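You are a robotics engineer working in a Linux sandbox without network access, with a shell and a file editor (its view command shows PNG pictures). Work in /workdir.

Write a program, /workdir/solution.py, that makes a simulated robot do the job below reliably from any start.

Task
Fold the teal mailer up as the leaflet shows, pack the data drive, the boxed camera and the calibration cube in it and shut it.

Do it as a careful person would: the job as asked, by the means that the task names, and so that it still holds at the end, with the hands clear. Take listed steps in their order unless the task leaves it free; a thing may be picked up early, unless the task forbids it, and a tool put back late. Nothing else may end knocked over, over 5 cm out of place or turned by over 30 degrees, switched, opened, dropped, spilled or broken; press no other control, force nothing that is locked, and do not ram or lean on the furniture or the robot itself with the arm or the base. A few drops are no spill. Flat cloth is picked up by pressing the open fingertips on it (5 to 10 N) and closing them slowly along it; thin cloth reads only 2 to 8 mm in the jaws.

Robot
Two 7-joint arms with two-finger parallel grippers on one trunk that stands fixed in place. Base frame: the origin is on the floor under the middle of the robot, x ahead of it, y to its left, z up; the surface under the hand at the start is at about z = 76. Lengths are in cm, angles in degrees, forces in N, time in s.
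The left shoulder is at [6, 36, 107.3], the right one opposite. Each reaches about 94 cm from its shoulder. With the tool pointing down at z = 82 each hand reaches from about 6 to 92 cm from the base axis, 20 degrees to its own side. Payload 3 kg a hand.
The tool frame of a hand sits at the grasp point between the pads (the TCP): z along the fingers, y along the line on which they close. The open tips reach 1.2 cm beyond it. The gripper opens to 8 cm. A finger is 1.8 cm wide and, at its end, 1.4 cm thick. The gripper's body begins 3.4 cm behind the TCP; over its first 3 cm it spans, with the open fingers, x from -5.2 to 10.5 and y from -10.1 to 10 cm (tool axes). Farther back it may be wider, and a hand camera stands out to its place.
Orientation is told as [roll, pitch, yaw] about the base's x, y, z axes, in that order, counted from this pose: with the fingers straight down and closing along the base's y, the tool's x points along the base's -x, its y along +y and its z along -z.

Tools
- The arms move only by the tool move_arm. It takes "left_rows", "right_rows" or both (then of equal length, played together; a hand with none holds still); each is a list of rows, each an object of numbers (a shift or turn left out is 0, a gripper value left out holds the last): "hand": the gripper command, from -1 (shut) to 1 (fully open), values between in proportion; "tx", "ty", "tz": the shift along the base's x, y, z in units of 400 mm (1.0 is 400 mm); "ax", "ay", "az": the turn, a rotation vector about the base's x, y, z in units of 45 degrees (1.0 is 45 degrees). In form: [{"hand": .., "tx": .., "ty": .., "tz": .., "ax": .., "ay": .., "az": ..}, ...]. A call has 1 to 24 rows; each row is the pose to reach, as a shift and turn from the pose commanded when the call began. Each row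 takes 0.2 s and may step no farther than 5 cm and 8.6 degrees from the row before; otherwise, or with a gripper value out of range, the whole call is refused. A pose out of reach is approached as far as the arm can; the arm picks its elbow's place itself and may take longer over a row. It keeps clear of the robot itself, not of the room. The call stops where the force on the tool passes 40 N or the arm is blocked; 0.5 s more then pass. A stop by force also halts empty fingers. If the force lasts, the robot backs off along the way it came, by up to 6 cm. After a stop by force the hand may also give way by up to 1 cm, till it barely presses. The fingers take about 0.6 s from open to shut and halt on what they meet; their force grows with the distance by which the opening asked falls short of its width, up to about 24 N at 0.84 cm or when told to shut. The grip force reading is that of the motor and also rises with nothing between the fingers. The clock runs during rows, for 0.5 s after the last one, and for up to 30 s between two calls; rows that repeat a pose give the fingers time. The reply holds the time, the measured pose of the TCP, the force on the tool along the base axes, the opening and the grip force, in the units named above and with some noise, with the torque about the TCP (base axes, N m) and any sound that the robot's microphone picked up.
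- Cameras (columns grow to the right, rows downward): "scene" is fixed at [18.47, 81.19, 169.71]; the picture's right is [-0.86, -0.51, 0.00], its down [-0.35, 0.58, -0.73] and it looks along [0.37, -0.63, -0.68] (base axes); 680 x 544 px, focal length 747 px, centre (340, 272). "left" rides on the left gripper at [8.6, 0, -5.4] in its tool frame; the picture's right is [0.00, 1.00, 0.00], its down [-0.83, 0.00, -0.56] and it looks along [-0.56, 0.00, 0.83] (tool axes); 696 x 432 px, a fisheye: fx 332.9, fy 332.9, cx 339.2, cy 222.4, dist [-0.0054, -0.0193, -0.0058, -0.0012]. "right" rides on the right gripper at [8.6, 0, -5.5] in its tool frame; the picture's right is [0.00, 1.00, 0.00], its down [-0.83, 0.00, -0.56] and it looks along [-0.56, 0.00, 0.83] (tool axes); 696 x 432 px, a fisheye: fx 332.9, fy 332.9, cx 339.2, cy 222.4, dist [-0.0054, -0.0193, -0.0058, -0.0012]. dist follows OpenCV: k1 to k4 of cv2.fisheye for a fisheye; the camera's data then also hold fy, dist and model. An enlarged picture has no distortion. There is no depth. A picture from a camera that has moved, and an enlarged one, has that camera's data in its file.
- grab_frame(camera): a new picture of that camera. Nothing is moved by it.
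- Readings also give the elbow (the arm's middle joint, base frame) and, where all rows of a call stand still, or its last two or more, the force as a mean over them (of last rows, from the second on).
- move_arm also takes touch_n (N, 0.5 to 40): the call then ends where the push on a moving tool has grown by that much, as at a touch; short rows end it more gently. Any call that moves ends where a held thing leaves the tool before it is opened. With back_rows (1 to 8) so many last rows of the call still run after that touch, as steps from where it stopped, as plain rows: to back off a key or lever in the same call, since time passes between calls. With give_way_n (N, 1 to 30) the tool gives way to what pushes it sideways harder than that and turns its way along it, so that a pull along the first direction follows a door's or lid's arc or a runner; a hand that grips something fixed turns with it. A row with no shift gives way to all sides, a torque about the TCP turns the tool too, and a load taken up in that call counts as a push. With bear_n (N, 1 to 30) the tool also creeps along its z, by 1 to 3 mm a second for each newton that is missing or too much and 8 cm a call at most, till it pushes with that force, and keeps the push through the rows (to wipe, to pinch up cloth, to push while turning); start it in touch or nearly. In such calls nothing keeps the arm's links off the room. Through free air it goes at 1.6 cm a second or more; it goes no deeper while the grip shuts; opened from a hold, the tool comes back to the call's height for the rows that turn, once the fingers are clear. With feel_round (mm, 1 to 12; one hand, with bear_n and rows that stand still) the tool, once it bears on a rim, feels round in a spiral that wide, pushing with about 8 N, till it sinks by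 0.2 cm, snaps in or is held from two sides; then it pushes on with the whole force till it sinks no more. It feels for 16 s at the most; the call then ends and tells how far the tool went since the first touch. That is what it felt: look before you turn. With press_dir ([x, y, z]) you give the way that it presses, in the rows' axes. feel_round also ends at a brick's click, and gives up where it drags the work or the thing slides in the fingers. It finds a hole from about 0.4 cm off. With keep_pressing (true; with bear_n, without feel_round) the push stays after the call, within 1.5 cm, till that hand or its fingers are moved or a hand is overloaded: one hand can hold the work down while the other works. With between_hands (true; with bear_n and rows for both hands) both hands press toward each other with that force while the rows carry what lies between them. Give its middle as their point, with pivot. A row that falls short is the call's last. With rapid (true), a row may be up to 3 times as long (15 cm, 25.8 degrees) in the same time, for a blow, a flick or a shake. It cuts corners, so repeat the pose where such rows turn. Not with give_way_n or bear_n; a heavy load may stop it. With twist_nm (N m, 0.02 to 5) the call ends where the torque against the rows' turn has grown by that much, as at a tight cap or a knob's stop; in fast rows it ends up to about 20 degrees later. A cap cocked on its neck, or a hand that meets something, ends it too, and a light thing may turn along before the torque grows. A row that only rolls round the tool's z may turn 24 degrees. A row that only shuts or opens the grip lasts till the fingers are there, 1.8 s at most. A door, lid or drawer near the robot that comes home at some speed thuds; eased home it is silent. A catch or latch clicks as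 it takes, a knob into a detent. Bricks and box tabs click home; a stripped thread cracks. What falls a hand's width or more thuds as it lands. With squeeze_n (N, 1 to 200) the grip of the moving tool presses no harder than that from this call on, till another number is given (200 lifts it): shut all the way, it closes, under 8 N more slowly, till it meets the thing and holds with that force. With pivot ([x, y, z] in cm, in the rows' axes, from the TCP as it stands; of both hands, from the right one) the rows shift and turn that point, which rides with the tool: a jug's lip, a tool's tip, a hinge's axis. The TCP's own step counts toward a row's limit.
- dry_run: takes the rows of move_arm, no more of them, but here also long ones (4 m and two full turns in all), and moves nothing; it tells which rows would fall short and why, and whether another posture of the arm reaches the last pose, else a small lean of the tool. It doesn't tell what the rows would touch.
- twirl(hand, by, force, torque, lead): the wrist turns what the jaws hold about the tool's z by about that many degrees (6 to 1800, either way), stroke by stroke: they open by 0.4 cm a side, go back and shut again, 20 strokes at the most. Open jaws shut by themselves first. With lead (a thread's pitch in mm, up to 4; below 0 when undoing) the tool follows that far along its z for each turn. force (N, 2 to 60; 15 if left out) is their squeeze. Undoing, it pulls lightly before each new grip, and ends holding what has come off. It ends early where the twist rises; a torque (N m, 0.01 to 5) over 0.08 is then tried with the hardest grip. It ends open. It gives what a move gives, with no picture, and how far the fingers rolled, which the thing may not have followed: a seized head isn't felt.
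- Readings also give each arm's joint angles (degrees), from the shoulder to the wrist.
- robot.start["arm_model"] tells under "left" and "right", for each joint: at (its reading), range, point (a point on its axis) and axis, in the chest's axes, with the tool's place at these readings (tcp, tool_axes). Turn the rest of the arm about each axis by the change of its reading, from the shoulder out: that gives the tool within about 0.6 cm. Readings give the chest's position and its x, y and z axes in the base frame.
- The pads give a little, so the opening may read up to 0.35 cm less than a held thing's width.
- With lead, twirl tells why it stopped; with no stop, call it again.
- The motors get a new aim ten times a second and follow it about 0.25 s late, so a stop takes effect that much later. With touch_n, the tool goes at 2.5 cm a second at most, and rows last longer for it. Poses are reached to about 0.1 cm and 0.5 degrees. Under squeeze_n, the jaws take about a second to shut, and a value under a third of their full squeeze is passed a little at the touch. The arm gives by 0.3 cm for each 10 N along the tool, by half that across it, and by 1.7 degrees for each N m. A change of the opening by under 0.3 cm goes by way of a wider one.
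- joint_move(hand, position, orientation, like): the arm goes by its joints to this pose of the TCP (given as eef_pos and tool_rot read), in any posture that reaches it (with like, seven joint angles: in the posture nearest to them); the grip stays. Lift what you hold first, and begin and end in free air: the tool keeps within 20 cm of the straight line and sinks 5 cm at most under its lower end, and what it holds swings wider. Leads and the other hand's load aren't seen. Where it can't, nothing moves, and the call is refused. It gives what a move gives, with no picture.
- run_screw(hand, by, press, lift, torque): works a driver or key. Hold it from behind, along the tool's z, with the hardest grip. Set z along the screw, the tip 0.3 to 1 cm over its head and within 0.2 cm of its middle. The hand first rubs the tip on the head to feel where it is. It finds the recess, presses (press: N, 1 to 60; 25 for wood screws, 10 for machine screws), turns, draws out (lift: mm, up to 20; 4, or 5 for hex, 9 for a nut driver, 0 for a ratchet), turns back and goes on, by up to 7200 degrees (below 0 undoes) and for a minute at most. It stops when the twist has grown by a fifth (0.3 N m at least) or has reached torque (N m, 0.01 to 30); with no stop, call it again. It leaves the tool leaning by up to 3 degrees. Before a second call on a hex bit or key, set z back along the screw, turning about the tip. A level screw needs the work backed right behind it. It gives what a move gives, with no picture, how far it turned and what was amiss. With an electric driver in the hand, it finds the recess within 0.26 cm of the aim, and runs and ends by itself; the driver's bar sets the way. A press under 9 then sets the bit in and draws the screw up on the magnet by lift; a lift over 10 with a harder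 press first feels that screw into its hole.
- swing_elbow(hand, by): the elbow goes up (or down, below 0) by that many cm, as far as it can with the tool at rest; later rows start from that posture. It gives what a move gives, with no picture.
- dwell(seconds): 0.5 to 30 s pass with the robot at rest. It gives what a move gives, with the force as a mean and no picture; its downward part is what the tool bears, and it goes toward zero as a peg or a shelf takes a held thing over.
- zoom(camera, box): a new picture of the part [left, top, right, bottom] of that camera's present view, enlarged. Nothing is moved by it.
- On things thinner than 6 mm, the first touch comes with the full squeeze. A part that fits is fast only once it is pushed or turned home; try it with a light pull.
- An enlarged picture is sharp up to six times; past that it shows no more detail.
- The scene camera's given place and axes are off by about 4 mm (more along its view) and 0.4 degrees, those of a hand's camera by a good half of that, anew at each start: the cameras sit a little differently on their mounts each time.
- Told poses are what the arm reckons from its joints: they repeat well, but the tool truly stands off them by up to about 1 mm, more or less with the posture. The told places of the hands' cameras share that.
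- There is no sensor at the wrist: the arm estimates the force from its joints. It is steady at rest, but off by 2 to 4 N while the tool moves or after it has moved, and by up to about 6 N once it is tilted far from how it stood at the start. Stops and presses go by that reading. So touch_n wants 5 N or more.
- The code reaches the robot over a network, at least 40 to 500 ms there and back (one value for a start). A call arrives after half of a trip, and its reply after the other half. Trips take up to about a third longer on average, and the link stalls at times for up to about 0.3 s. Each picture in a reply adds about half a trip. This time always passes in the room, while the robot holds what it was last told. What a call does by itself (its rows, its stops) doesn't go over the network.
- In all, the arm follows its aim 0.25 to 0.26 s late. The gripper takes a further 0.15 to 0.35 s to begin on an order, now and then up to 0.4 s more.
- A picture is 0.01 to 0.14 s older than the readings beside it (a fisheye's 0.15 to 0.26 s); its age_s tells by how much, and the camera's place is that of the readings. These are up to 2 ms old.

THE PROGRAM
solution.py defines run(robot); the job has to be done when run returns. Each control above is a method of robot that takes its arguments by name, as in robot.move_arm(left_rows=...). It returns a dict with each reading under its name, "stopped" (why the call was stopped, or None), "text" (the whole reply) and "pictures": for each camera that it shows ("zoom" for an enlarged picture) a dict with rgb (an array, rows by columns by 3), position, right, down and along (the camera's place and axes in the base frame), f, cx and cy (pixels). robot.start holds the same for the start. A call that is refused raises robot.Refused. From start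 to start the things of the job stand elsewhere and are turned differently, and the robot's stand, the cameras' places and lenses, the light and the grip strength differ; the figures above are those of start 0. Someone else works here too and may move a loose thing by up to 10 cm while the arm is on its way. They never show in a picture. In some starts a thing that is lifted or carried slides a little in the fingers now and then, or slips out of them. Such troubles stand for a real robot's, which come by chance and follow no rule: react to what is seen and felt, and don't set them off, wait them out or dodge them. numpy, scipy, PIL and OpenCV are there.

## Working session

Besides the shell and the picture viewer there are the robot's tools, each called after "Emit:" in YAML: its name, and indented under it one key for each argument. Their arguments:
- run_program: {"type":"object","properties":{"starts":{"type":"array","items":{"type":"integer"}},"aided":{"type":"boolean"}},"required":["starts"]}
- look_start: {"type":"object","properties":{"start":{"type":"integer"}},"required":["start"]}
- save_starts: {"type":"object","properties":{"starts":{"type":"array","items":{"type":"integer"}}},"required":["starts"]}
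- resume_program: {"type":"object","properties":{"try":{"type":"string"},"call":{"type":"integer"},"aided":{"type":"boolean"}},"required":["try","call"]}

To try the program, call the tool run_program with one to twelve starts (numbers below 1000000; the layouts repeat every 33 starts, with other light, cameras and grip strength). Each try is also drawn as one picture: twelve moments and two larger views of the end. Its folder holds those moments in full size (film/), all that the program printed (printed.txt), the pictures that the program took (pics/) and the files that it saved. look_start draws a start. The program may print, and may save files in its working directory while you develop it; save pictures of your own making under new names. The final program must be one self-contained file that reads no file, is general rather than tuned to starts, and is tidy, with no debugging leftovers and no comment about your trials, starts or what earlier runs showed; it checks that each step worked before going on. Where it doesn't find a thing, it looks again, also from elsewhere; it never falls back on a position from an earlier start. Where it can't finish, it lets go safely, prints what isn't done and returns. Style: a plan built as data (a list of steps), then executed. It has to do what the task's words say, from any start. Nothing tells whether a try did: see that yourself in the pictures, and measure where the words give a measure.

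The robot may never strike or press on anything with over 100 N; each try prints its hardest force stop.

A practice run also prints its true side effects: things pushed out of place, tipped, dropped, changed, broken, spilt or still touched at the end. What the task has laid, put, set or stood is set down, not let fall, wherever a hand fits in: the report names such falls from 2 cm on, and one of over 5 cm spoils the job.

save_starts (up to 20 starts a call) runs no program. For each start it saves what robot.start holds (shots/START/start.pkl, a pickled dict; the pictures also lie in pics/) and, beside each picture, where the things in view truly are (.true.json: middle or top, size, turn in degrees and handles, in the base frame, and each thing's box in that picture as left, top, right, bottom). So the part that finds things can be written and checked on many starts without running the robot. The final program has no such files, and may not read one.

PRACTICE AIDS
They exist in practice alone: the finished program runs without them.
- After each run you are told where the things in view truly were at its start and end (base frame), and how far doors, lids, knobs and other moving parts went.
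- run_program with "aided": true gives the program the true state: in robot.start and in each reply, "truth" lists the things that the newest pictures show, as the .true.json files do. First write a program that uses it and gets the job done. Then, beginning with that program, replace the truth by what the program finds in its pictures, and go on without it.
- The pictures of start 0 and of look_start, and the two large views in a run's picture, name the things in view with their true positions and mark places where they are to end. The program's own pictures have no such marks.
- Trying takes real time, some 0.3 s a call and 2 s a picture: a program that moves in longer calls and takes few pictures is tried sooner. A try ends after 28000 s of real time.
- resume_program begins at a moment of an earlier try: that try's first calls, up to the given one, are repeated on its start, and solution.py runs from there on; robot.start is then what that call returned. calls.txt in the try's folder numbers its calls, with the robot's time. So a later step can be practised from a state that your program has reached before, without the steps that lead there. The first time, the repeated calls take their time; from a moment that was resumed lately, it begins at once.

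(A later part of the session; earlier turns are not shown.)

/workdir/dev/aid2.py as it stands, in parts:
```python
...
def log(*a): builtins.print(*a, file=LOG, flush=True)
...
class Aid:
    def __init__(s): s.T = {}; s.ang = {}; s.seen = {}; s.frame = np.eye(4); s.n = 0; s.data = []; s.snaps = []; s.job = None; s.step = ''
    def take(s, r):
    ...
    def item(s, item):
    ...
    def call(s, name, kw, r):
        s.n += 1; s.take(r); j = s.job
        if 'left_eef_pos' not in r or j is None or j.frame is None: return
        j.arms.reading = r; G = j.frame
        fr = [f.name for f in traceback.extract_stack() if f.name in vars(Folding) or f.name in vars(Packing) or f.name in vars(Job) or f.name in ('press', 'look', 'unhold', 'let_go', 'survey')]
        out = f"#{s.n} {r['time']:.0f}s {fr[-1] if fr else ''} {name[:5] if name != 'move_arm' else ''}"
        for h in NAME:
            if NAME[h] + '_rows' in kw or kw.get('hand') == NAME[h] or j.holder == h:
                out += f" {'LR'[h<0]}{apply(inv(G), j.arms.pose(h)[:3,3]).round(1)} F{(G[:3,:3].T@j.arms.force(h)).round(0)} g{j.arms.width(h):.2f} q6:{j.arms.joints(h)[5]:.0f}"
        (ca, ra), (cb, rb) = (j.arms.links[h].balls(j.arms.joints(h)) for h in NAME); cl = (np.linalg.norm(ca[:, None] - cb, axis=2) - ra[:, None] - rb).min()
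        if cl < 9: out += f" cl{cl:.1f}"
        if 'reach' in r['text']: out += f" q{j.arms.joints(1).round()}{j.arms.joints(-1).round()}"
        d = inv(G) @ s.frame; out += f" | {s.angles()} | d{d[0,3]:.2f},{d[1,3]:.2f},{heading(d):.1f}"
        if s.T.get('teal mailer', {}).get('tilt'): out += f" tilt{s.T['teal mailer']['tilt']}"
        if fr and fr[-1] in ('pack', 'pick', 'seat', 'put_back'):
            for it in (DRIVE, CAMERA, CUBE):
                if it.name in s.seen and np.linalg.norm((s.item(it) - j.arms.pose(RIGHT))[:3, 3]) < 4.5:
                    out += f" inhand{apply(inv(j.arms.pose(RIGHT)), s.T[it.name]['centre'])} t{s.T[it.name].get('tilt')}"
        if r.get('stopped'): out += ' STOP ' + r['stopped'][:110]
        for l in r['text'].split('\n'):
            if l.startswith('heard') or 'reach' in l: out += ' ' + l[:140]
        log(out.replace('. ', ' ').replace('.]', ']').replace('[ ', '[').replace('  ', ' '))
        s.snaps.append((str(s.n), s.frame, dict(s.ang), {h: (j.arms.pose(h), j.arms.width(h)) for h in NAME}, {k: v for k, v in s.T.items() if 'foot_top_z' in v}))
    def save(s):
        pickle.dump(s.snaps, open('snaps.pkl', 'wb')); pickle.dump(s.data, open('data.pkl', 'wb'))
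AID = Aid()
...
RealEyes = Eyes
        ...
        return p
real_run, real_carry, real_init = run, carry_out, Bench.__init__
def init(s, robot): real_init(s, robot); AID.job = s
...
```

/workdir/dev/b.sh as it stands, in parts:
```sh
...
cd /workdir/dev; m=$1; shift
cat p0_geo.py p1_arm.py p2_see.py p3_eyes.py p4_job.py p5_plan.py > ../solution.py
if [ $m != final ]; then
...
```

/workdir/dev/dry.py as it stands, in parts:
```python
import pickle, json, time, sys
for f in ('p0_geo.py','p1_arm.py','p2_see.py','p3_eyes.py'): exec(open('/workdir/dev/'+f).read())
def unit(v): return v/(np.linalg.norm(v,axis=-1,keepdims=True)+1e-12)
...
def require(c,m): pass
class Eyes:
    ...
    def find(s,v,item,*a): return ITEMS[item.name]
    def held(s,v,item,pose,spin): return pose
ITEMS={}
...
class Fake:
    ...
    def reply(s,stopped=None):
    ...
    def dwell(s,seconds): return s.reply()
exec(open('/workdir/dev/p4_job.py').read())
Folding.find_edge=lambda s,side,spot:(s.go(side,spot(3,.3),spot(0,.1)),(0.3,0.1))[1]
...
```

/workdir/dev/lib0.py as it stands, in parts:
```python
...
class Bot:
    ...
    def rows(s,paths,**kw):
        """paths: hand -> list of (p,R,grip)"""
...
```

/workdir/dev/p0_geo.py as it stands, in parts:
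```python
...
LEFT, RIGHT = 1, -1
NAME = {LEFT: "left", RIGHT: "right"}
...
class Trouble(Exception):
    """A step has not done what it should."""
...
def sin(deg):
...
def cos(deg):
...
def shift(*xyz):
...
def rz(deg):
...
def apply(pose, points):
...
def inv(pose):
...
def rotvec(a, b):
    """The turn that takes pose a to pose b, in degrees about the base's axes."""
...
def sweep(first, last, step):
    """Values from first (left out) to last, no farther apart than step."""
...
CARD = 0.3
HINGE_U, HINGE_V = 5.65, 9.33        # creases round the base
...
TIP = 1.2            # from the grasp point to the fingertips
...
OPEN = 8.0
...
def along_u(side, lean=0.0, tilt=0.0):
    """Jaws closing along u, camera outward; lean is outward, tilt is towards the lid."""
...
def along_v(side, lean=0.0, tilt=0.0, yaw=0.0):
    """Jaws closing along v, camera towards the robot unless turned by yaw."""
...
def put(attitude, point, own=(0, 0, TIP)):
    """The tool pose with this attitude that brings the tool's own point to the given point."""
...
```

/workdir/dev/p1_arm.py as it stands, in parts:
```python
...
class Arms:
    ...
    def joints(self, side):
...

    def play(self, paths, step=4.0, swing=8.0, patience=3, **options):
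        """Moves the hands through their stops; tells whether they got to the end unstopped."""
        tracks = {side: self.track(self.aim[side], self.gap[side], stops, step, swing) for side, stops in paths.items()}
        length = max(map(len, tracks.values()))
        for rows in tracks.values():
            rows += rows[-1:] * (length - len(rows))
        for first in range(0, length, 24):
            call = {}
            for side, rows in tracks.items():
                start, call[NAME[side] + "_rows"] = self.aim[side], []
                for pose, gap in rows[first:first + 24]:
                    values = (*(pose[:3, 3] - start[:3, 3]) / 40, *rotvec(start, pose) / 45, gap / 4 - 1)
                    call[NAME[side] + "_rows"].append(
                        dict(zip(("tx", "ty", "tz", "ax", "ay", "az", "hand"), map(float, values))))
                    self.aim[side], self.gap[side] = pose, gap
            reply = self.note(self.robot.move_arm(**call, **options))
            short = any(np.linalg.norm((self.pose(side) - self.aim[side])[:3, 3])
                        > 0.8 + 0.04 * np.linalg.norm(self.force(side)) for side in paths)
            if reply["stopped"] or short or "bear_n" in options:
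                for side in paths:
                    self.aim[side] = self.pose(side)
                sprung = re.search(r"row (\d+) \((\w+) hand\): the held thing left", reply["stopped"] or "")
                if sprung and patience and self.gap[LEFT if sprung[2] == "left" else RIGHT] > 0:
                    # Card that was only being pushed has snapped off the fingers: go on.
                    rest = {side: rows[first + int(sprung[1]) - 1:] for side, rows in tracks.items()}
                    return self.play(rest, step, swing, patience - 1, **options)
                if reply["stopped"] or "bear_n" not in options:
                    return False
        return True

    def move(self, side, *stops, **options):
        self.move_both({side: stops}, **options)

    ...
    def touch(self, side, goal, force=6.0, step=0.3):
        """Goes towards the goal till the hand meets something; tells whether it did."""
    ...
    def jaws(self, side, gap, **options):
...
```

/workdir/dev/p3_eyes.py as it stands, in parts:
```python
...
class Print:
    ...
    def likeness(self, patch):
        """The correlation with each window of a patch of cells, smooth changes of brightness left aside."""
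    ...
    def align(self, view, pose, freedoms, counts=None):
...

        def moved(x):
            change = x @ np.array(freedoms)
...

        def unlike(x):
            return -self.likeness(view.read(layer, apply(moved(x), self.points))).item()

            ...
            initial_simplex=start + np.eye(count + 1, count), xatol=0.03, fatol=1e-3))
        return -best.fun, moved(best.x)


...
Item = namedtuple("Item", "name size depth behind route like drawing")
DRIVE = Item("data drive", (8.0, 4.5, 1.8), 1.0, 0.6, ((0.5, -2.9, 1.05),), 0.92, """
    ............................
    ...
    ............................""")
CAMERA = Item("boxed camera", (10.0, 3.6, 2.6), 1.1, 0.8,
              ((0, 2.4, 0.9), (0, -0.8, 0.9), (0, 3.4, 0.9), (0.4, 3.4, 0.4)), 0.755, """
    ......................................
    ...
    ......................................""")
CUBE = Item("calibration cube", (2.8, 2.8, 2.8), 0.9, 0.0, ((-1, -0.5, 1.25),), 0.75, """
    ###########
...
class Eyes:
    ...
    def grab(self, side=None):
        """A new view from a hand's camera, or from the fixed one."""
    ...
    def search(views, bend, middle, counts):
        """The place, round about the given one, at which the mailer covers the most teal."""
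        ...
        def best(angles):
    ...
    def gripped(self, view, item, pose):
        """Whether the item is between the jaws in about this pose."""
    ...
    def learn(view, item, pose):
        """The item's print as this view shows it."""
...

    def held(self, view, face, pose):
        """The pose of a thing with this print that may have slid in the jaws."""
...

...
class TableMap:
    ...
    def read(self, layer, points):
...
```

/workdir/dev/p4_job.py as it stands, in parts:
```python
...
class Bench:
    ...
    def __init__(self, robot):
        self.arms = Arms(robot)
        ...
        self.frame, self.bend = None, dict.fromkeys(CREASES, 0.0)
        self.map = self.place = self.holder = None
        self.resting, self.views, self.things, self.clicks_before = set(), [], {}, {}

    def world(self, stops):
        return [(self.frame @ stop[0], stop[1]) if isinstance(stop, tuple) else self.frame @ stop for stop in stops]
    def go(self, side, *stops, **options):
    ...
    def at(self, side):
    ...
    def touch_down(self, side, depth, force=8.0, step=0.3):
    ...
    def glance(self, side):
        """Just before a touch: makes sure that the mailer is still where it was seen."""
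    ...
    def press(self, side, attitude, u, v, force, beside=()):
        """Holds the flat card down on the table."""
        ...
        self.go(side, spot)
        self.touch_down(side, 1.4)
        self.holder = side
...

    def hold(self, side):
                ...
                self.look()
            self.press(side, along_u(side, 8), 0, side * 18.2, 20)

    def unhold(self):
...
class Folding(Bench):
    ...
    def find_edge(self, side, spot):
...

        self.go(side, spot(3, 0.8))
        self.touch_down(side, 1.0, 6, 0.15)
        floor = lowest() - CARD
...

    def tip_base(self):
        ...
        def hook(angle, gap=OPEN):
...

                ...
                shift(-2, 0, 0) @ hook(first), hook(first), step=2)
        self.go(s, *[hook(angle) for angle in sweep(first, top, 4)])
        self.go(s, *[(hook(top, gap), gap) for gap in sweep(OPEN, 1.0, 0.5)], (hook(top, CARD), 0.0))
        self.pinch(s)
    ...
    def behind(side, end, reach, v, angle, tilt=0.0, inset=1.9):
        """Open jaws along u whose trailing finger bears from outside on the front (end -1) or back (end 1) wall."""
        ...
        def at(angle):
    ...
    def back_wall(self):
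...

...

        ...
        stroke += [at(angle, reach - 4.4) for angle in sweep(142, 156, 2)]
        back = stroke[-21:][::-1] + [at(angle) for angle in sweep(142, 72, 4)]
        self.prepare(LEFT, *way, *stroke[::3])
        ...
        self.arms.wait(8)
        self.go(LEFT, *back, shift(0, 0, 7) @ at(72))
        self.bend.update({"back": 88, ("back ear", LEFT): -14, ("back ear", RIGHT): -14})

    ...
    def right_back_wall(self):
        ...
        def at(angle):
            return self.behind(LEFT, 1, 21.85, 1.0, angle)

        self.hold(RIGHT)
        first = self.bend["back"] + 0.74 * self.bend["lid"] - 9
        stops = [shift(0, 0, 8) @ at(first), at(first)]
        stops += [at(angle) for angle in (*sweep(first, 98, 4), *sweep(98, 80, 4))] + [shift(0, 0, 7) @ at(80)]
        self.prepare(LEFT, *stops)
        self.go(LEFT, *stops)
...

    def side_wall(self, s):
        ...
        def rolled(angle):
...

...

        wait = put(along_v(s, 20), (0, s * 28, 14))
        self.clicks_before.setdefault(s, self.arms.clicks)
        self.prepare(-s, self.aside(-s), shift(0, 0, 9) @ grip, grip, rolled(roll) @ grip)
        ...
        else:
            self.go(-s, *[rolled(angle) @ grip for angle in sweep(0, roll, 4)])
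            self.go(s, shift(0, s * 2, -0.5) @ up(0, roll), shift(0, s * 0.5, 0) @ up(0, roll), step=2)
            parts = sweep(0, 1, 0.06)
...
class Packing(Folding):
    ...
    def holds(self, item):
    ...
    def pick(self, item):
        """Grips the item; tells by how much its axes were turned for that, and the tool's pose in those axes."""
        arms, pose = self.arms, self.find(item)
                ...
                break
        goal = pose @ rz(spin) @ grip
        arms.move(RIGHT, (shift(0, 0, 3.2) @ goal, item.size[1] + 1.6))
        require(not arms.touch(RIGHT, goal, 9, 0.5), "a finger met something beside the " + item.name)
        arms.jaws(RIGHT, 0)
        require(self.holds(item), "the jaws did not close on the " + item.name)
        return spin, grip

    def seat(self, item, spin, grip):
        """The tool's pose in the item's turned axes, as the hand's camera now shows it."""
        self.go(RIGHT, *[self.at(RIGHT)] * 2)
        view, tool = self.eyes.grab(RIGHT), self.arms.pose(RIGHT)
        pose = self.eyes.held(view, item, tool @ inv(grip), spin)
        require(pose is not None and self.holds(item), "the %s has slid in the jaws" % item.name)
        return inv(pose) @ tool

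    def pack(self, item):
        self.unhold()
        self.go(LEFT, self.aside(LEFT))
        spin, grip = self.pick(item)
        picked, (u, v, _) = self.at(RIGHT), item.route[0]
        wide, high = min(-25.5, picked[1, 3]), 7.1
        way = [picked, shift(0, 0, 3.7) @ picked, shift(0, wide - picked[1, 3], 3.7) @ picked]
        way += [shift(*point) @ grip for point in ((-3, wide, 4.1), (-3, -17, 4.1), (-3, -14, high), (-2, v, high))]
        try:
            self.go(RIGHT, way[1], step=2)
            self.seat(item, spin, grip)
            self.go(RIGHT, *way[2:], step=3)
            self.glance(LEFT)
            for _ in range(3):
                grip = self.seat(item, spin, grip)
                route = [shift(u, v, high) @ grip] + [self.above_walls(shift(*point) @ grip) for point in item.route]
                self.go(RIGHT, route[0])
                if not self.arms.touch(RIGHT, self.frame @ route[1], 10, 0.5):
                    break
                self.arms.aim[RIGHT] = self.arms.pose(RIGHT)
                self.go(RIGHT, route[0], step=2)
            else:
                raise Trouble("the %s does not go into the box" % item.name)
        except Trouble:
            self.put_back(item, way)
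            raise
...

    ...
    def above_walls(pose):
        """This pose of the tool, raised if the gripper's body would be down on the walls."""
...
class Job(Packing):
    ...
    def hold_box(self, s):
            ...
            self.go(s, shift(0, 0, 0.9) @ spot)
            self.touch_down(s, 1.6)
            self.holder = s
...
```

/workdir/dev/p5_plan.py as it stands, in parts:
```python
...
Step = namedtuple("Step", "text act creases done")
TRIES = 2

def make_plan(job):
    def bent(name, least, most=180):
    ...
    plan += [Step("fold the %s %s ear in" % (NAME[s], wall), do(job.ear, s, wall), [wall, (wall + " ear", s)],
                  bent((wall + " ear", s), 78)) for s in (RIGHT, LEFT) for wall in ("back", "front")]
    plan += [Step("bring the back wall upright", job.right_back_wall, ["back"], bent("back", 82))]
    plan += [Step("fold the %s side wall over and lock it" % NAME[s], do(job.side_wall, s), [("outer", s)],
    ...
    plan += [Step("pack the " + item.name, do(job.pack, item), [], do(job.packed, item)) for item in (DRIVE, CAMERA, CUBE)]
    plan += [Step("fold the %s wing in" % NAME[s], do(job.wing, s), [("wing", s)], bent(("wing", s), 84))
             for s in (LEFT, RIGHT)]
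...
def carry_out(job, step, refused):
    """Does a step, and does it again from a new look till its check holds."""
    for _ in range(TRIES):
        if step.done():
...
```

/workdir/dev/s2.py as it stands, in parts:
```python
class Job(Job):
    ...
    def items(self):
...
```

```bash
cd /workdir/dev; python - <<'E'
def sub(s,a,b,n=1):
    assert s.count(a)>=1,a
    return s.replace(a,b) if n==0 else s.replace(a,b,n)
s=open('p3_eyes.py').read()
s=sub(s,"return -self.likeness(view.read(layer, apply(moved(x), self.points))).item()","return 0.001 * x @ x - self.likeness(view.read(layer, apply(moved(x), self.points))).item()")
s=sub(s,"return -best.fun, moved(best.x)","return 0.001 * best.x @ best.x - best.fun, moved(best.x)")
s=sub(s,"1.0, 0.6, ((0.5, -2.9, 1.05),)","1.3, 0.6, ((0.5, -2.9, 1.35),)")
s=sub(s,"(10.0, 3.6, 2.6), 1.1, 0.8","(10.0, 3.6, 2.6), 1.4, 0.8")
s=sub(s,"(0.4, 3.4, 0.4))","(0.4, 3.4, 0.6))")
s=sub(s,"0.9, 0.0, ((-1, -0.5, 1.25),)","1.1, 0.0, ((-1, -0.5, 1.45),)")
open('p3_eyes.py','w').write(s)

s=open('p4_job.py').read()
a=s.index('        goal = pose @ rz(spin) @ grip'); b=s.index('        except Trouble:\n            self.put_back')
s=s[:a]+'''        goal = pose @ rz(spin) @ grip
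        arms.move(RIGHT, (shift(0, 0, 3.2) @ goal, item.size[1] + 1.6))
        require(not arms.touch(RIGHT, goal, 9, 0.5), "a finger met something beside the " + item.name)
        arms.jaws(RIGHT, 0)
        view, pose = self.eyes.grab(RIGHT), arms.pose(RIGHT) @ inv(grip)
        require(self.holds(item) and self.eyes.gripped(view, item, pose @ rz(-spin)),
                "the jaws did not close on the middle of the " + item.name)
        return grip, self.eyes.learn(view, item, pose)

    def seat(self, item, grip, face):
        """The tool's pose in the item's axes, as the hand's camera now shows it."""
        self.go(RIGHT, *[self.at(RIGHT)] * 2)
        view, tool = self.eyes.grab(RIGHT), self.arms.pose(RIGHT)
        pose = self.eyes.held(view, face, tool @ inv(grip))
        require(pose is not None and self.holds(item), "the %s has slid too far in the jaws" % item.name)
        return inv(pose) @ tool

    def pack(self, item):
        self.unhold()
        self.go(LEFT, self.aside(LEFT))
        grip, face = self.pick(item)
        picked, (u, v, _), low, high = self.at(RIGHT), item.route[0], 4.1, 7.2
        wide, lifted = min(-25.5, picked[1, 3]), shift(0, 0, 3.7) @ picked
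        way = [picked, lifted, shift(0, wide - picked[1, 3], 0) @ lifted]
        way += [shift(-3, across, low) @ grip for across in (wide, -17)]
        try:
            self.go(RIGHT, lifted, step=2)
            self.go(RIGHT, *way[2:], step=3)
            grip = self.seat(item, grip, face)
            way += [shift(-3, -14, high) @ grip, shift(-2, v, high) @ grip]
            self.go(RIGHT, *way[-2:], step=3)
            self.glance(LEFT)
            for aside in (0, 0.4, -0.4):
                grip = self.seat(item, grip, face)
                route = [shift(aside, 0, 0) @ self.above_walls(shift(*point) @ grip)
                         for point in ((u, v, high), *item.route)]
                self.go(RIGHT, route[0])
                if not self.arms.touch(RIGHT, self.frame @ route[1], 10, 0.5):
                    break
                self.go(RIGHT, route[0], step=2)
            else:
                raise Trouble("the %s does not go into the box" % item.name)
'''+s[b:]
s=sub(s,'"""Grips the item; tells by how much its axes were turned for that, and the tool\'s pose in those axes."""','"""Grips the item; tells the tool\'s pose in the item\'s axes, and how its top looks from there."""')
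s=sub(s,"self.touch_down(side, 1.4)","self.touch_down(side, 2.0)")
s=sub(s,"self.touch_down(side, 1.0, 6, 0.15)","self.touch_down(side, 1.5, 6, 0.15)")
s=sub(s,"self.touch_down(s, 1.6)","self.touch_down(s, 2.1)")
s=sub(s,"self.press(side, along_u(side, 8), 0, side * 18.2, 20)","""others = [put(along_v(-side, 20), (u, side, 9)) for u in (-3, 3)]
            self.press(side, along_u(side, 8), 0, side * 18.2, 20, others)""")
s=sub(s,'''        self.holder = None
        for side in set(NAME) - self.resting:
            arms = self.arms
''','''        arms, holder, self.holder = self.arms, self.holder, None
        for side in sorted(set(NAME) - self.resting, key=lambda side: side == holder):
''')
s=sub(s,'''        self.go(s, *[hook(angle) for angle in sweep(first, top, 4)])
        self.go(s, *[(hook(top, gap), gap) for gap in sweep(OPEN, 1.0, 0.5)], (hook(top, CARD), 0.0))''','''        self.go(s, *[hook(angle) for angle in sweep(first, top, 4)], *[hook(top)] * 2,
                *[(hook(top, gap), gap) for gap in sweep(OPEN, 1.0, 0.5)], (hook(top, CARD), 0.0))''')
s=sub(s,"sweep(142, 72, 4)]","sweep(142, 78, 4)]"); s=sub(s,"shift(0, 0, 7) @ at(72))","shift(0, 0, 7) @ at(78))")
s=sub(s,'''        first = self.bend["back"] + 0.74 * self.bend["lid"] - 9
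        stops = [shift(0, 0, 8) @ at(first), at(first)]
        stops += [at(angle) for angle in (*sweep(first, 98, 4), *sweep(98, 80, 4))] + [shift(0, 0, 7) @ at(80)]
''','''        first, farthest = self.bend["back"] - 9, 98 + 4 * self.attempt
        stops = [shift(0, 0, 8) @ at(first), at(first)]
        stops += [at(angle) for angle in (*sweep(first, farthest, 4), *sweep(farthest, 80, 4))]
        stops += [shift(0, 0, 7) @ at(80)]
''')
s=sub(s,"return self.behind(LEFT, 1, 21.85, 1.0, angle)",'return self.behind(LEFT, 1, 21.85, 1.0, angle + 0.74 * self.bend["lid"])')
s=sub(s,"self.map = self.place = self.holder = None","self.map = self.place = self.holder = None\n        self.attempt = 0")
s=sub(s,'''        wait = put(along_v(s, 20), (0, s * 28, 14))
''','''        def astride(angle, lean=40, opening=OPEN):
            point = (0, s * (HINGE_V + 4.3 * cos(angle) + 0.15 * sin(angle)), 0.15 + 4.3 * sin(angle))
            return put(along_v(s, lean, -5), point, (0, s * opening / 2, TIP)), opening

        wait = put(along_v(s, 20), (0, s * 28, 14))
''')
s=sub(s,'''        else:
            self.go(-s, *[rolled(angle)''','''        elif self.bend["outer", s] > 35 and self.attempt:
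            first = self.bend["outer", s] - 10
            self.go(s, (astride(first)[0] @ shift(0, 0, -7), OPEN), *map(astride, (first, *sweep(first, 90, 4))))
            self.go(s, *[astride(90, 40, opening) for opening in sweep(OPEN, 4.8, 0.5)],
                    *[astride(90, lean, 4.8) for lean in sweep(40, 0, 5)], *map(down, sweep(20, 90, 4)))
        else:
            self.go(-s, *[rolled(angle)''')
open('p4_job.py','w').write(s)

s=open('p1_arm.py').read()
a=s.index('                sprung = re.search'); b=s.index('                if reply["stopped"] or "bear_n" not in options')
s=s[:a]+'''                done = self.rows_done(reply)
                if done is not None and first + done < length and patience:
                    rest = {side: rows[first + done:] for side, rows in tracks.items()}
                    return self.play(rest, step, swing, patience - 1, **options)
'''+s[b:]
s=sub(s,"patience=3","patience=10")
s=sub(s,'''    def move(self, side, *stops''','''    def rows_done(self, reply):
        """If a call has ended early for a harmless reason: after how many of its rows the path goes on."""
        sprung = re.search(r"row (\\d+) \\((\\w+) hand\\): the held thing left", reply["stopped"] or "")
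        if sprung and self.gap[LEFT if sprung[2] == "left" else RIGHT] > 0:
            return int(sprung[1]) - 1       # card that was only being pushed has snapped off the fingers
        short = re.findall(r"row (\\d+): [^;]*; short by ([\\d.]+) cm", reply["text"])
        if short and not reply["stopped"] and float(short[-1][1]) < 4:
            return int(short[-1][0])        # the arm could only come near to a pose on the way
        return None

    def move(self, side, *stops''')
open('p1_arm.py','w').write(s)

s=open('p5_plan.py').read()
s=sub(s,"TRIES = 2","TRIES = 4"); s=sub(s,"for _ in range(TRIES):","for job.attempt in range(TRIES):")
s=sub(s,'bent((wall + " ear", s), 78)','bent((wall + " ear", s), 75)'); s=sub(s,'bent("back", 82)','bent("back", 84)'); s=sub(s,'bent(("wing", s), 84)','bent(("wing", s), 75)')
open('p5_plan.py','w').write(s)

s=open('aid2.py').read()
a=s.index('    def held(s'); b=s.index('real_run, real_carry')
s=s[:a]+'''    def gripped(s, view, item, pose):
        ok = RealEyes.gripped(s, view, item, pose); log('   gripped', ok, round(s.score, 2), s.off); return ok
    def held(s, view, face, pose):
        p = RealEyes.held(s, view, face, pose)
        if p is not None:
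            d = inv(pose) @ p; log('>> slid' if np.linalg.norm(d[:3, 3]) > .4 else '   held', round(s.score, 2), d[:3, 3], rotvec(np.eye(4), d))
        else: log('>> HELD LOST', s.score)
        return p
'''+s[b:]
s=sub(s,"        s.snaps.append(","        s.qs.append((s.n, j.arms.joints(1), j.arms.joints(-1), 'other arm' in r['text']))\n        s.snaps.append(")
s=sub(s,"s.snaps = [];","s.snaps = []; s.qs = [];"); s=sub(s,"pickle.dump(s.snaps,","pickle.dump(s.qs, open('qs.pkl', 'wb')); pickle.dump(s.snaps,")
s=sub(s,"out += ' ' + l[:140]","out += ' ' + l[:200]")
open('aid2.py','w').write(s)
s=open('dry.py').read()
s=sub(s,"    def held(s,v,item,pose,spin): return pose","    def held(s,v,f,pose): return pose\n    def gripped(s,*a): return True\n    def learn(s,*a): pass")
open('dry.py','w').write(s)
E
grep -h "out of reach" ../runs/0*/log.txt ../runs/0*/printed.txt | grep -o "hand out of reach.*" | cut -c1-220 | sort | uniq -c | sort -rn | head -12; OMP_NUM_THREADS=1 python g2.py 0 1 3 9 12 17; cat mkres.py
```

```text
      4 hand out of reach, approached as far as the arm can: row 11 (row 11: the arm would meet the other arm; short by 1.3 cm and 0.0 degrees)
      3 hand out of reach, approached as far as the arm can: row 8 (row 8: the arm is stretched; short by 2.0 cm and 0.0 degrees)
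      3 hand out of reach, approached as far as the arm can: row 7 (row 7: the arm would meet the other arm; short by 1.8 cm and 0.0 degrees)
      3 hand out of reach, approached as far as the arm can: row 7 (row 7: the arm is stretched; short by 1.7 cm and 0.0 degrees)
      2 hand out of reach, approached as far as the arm can: row 2 (row 2: the arm is stretched; short by 1.8 cm and 0.0 degrees)
      2 hand out of reach, approached as far as the arm can: row 14 (row 14: the arm would meet the other arm; short by 1.4 cm and 0.0 degrees)
      2 hand out of reach, approached as far as the arm can: row 14 (row 14: the arm would meet the other arm; short by 0.7 cm and 0.0 degrees
      2 hand out of reach, approached as far as the arm can: row 11 (row 11: the arm would meet the other arm; short by 1.3 cm and 0.0 degrees
      2 hand out of reach, approached as far as the arm can: row 10 (row 10: the arm would meet the other arm; short by 0.7 cm and 0.0 degrees)
      2 hand out of reach, approached as far as the arm can: row 1 (row 1: the arm is stretched; short by 1.8 cm and 0.0 degrees)
      1 hand out of reach, approached as far as the arm can: row 3 (row 3: the arm would meet the other arm; short by 1.0 cm and 0.0 degrees)
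      1 hand out of reach, approached as far as the arm can: row 2 (row 2: the arm would meet the other arm; short by 3.4 cm and 0.0 degrees)
0 (55,1,-16)(53,9,0)(53,9,0) 1.0s sLr:arm0.6 sRl:arm0.6
1 (46,27,-31)(47,21,0)(53,21,0) 1.0s sLr:arm0.6 sRl:arm0.6 shr:,sp0.8
3 (59,31,-23)(52,17,0)(52,17,0) 0.9s sLr:arm0.6 sRl:arm0.6
9 (64,15,5)(61,18,4)(60,9,0) 0.8s sLr:arm0.6 sRl:arm0.6
12 (67,30,4)(55,23,0)(55,23,0) 0.9s tipr:,sp0.4 sLr:arm0.6 sRl:arm0.6
17 (59,5,18)(53,9,0)(53,9,0) 0.8s sLr:arm0.6 sRl:arm0.6 pcr:trunk0.6 pkr:miss1.3
import sys,pickle,zlib,base64
S=pickle.load(open(sys.argv[1]+'/states.pkl','rb')); k=[k for k in S if sys.argv[2] in k][0]; R=S[k]
open('/tmp/res.py','w').write('import zlib, base64\nRESUME = pickle.loads(zlib.decompress(base64.b64decode(%r)))\n'%base64.b64encode(zlib.compress(pickle.dumps(R),9)).decode())
print(k,'call',R['aid'][3])
```

```bash
cd /workdir/dev; ls -la; cat b.sh; wc -l p*.py aid2.py
```

```text
total 304
drwxr-xr-x 3 agent agent  4096 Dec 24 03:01 .
drwxr-xr-x 8 agent agent  4096 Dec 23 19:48 ..
-rw-r--r-- 1 agent agent  4212 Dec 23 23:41 aid.py
-rw-r--r-- 1 agent agent  9406 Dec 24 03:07 aid2.py
-rwxr-xr-x 1 agent agent   375 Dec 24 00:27 b.sh
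-rw-r--r-- 1 agent agent  3787 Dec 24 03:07 dry.py
-rw-r--r-- 1 agent agent   866 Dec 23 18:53 e1.py
-rw-r--r-- 1 agent agent  1356 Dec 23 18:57 e2.py
-rw-r--r-- 1 agent agent  1062 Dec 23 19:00 e3.py
-rw-r--r-- 1 agent agent  1693 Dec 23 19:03 e4.py
-rw-r--r-- 1 agent agent  1428 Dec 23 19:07 e4b.py
-rw-r--r-- 1 agent agent  1090 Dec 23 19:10 e5.py
-rw-r--r-- 1 agent agent  1696 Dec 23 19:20 e6.py
-rw-r--r-- 1 agent agent   684 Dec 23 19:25 e7.py
-rw-r--r-- 1 agent agent  1258 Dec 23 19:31 e8.py
-rw-r--r-- 1 agent agent  2248 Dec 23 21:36 emu.py
-rw-r--r-- 1 agent agent  1658 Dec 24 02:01 g2.py
-rw-r--r-- 1 agent agent   534 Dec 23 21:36 k1.py
-rw-r--r-- 1 agent agent   951 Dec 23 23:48 k2.py
-rw-r--r-- 1 agent agent  2706 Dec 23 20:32 kin.py
-rw-r--r-- 1 agent agent  2343 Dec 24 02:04 lab.py
-rw-r--r-- 1 agent agent   935 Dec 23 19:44 lay.py
-rw-r--r-- 1 agent agent  4390 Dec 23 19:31 lib0.py
-rw-r--r-- 1 agent agent   336 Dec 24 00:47 mkres.py
-rw-r--r-- 1 agent agent  1434 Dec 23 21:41 model.py
-rw-r--r-- 1 agent agent   396 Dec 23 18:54 mont.py
drwxr-xr-x 2 agent agent  4096 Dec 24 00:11 old
-rw-r--r-- 1 agent agent  5315 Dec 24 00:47 p0_geo.py
-rw-r--r-- 1 agent agent 11753 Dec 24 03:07 p1_arm.py
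-rw-r--r-- 1 agent agent  9089 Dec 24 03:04 p2_see.py
-rw-r--r-- 1 agent agent 18269 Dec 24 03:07 p3_eyes.py
-rw-r--r-- 1 agent agent 33316 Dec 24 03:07 p4_job.py
-rw-r--r-- 1 agent agent  2826 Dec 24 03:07 p5_plan.py
-rw-r--r-- 1 agent agent  1122 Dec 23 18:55 rect.py
-rw-r--r-- 1 agent agent  1007 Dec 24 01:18 res.py
-rw-r--r-- 1 agent agent 12354 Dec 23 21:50 s1.py
-rw-r--r-- 1 agent agent  5802 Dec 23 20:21 s1_old.py
-rw-r--r-- 1 agent agent  4321 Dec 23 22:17 s2.py
-rw-r--r-- 1 agent agent  5331 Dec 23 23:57 s3.py
-rw-r--r-- 1 agent agent   202 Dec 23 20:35 t1.py
-rw-r--r-- 1 agent agent   359 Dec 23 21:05 t2.py
-rw-r--r-- 1 agent agent   310 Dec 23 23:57 t3.py
-rw-r--r-- 1 agent agent   522 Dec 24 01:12 tc.py
-rw-r--r-- 1 agent agent   754 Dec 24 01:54 tcal.py
-rw-r--r-- 1 agent agent  2082 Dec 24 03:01 tf.py
-rw-r--r-- 1 agent agent   941 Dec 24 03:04 th.py
-rw-r--r-- 1 agent agent  2211 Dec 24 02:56 tm.py
-rw-r--r-- 1 agent agent  3712 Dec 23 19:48 view.py
-rw-r--r-- 1 agent agent  1005 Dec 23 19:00 xl.py
#!/bin/bash
# b.sh truth|own|final [extra files]
cd /workdir/dev; m=$1; shift
cat p0_geo.py p1_arm.py p2_see.py p3_eyes.py p4_job.py p5_plan.py > ../solution.py
if [ $m != final ]; then
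  if [ $m = truth ]; then echo "TRUTH = True" >> ../solution.py; else echo "TRUTH = False" >> ../solution.py; fi
  cat aid2.py "$@" >> ../solution.py
fi
python -m py_compile ../solution.py
  165 p0_geo.py
  218 p1_arm.py
  176 p2_see.py
  357 p3_eyes.py
  684 p4_job.py
   67 p5_plan.py
  141 aid2.py
 1808 total
```

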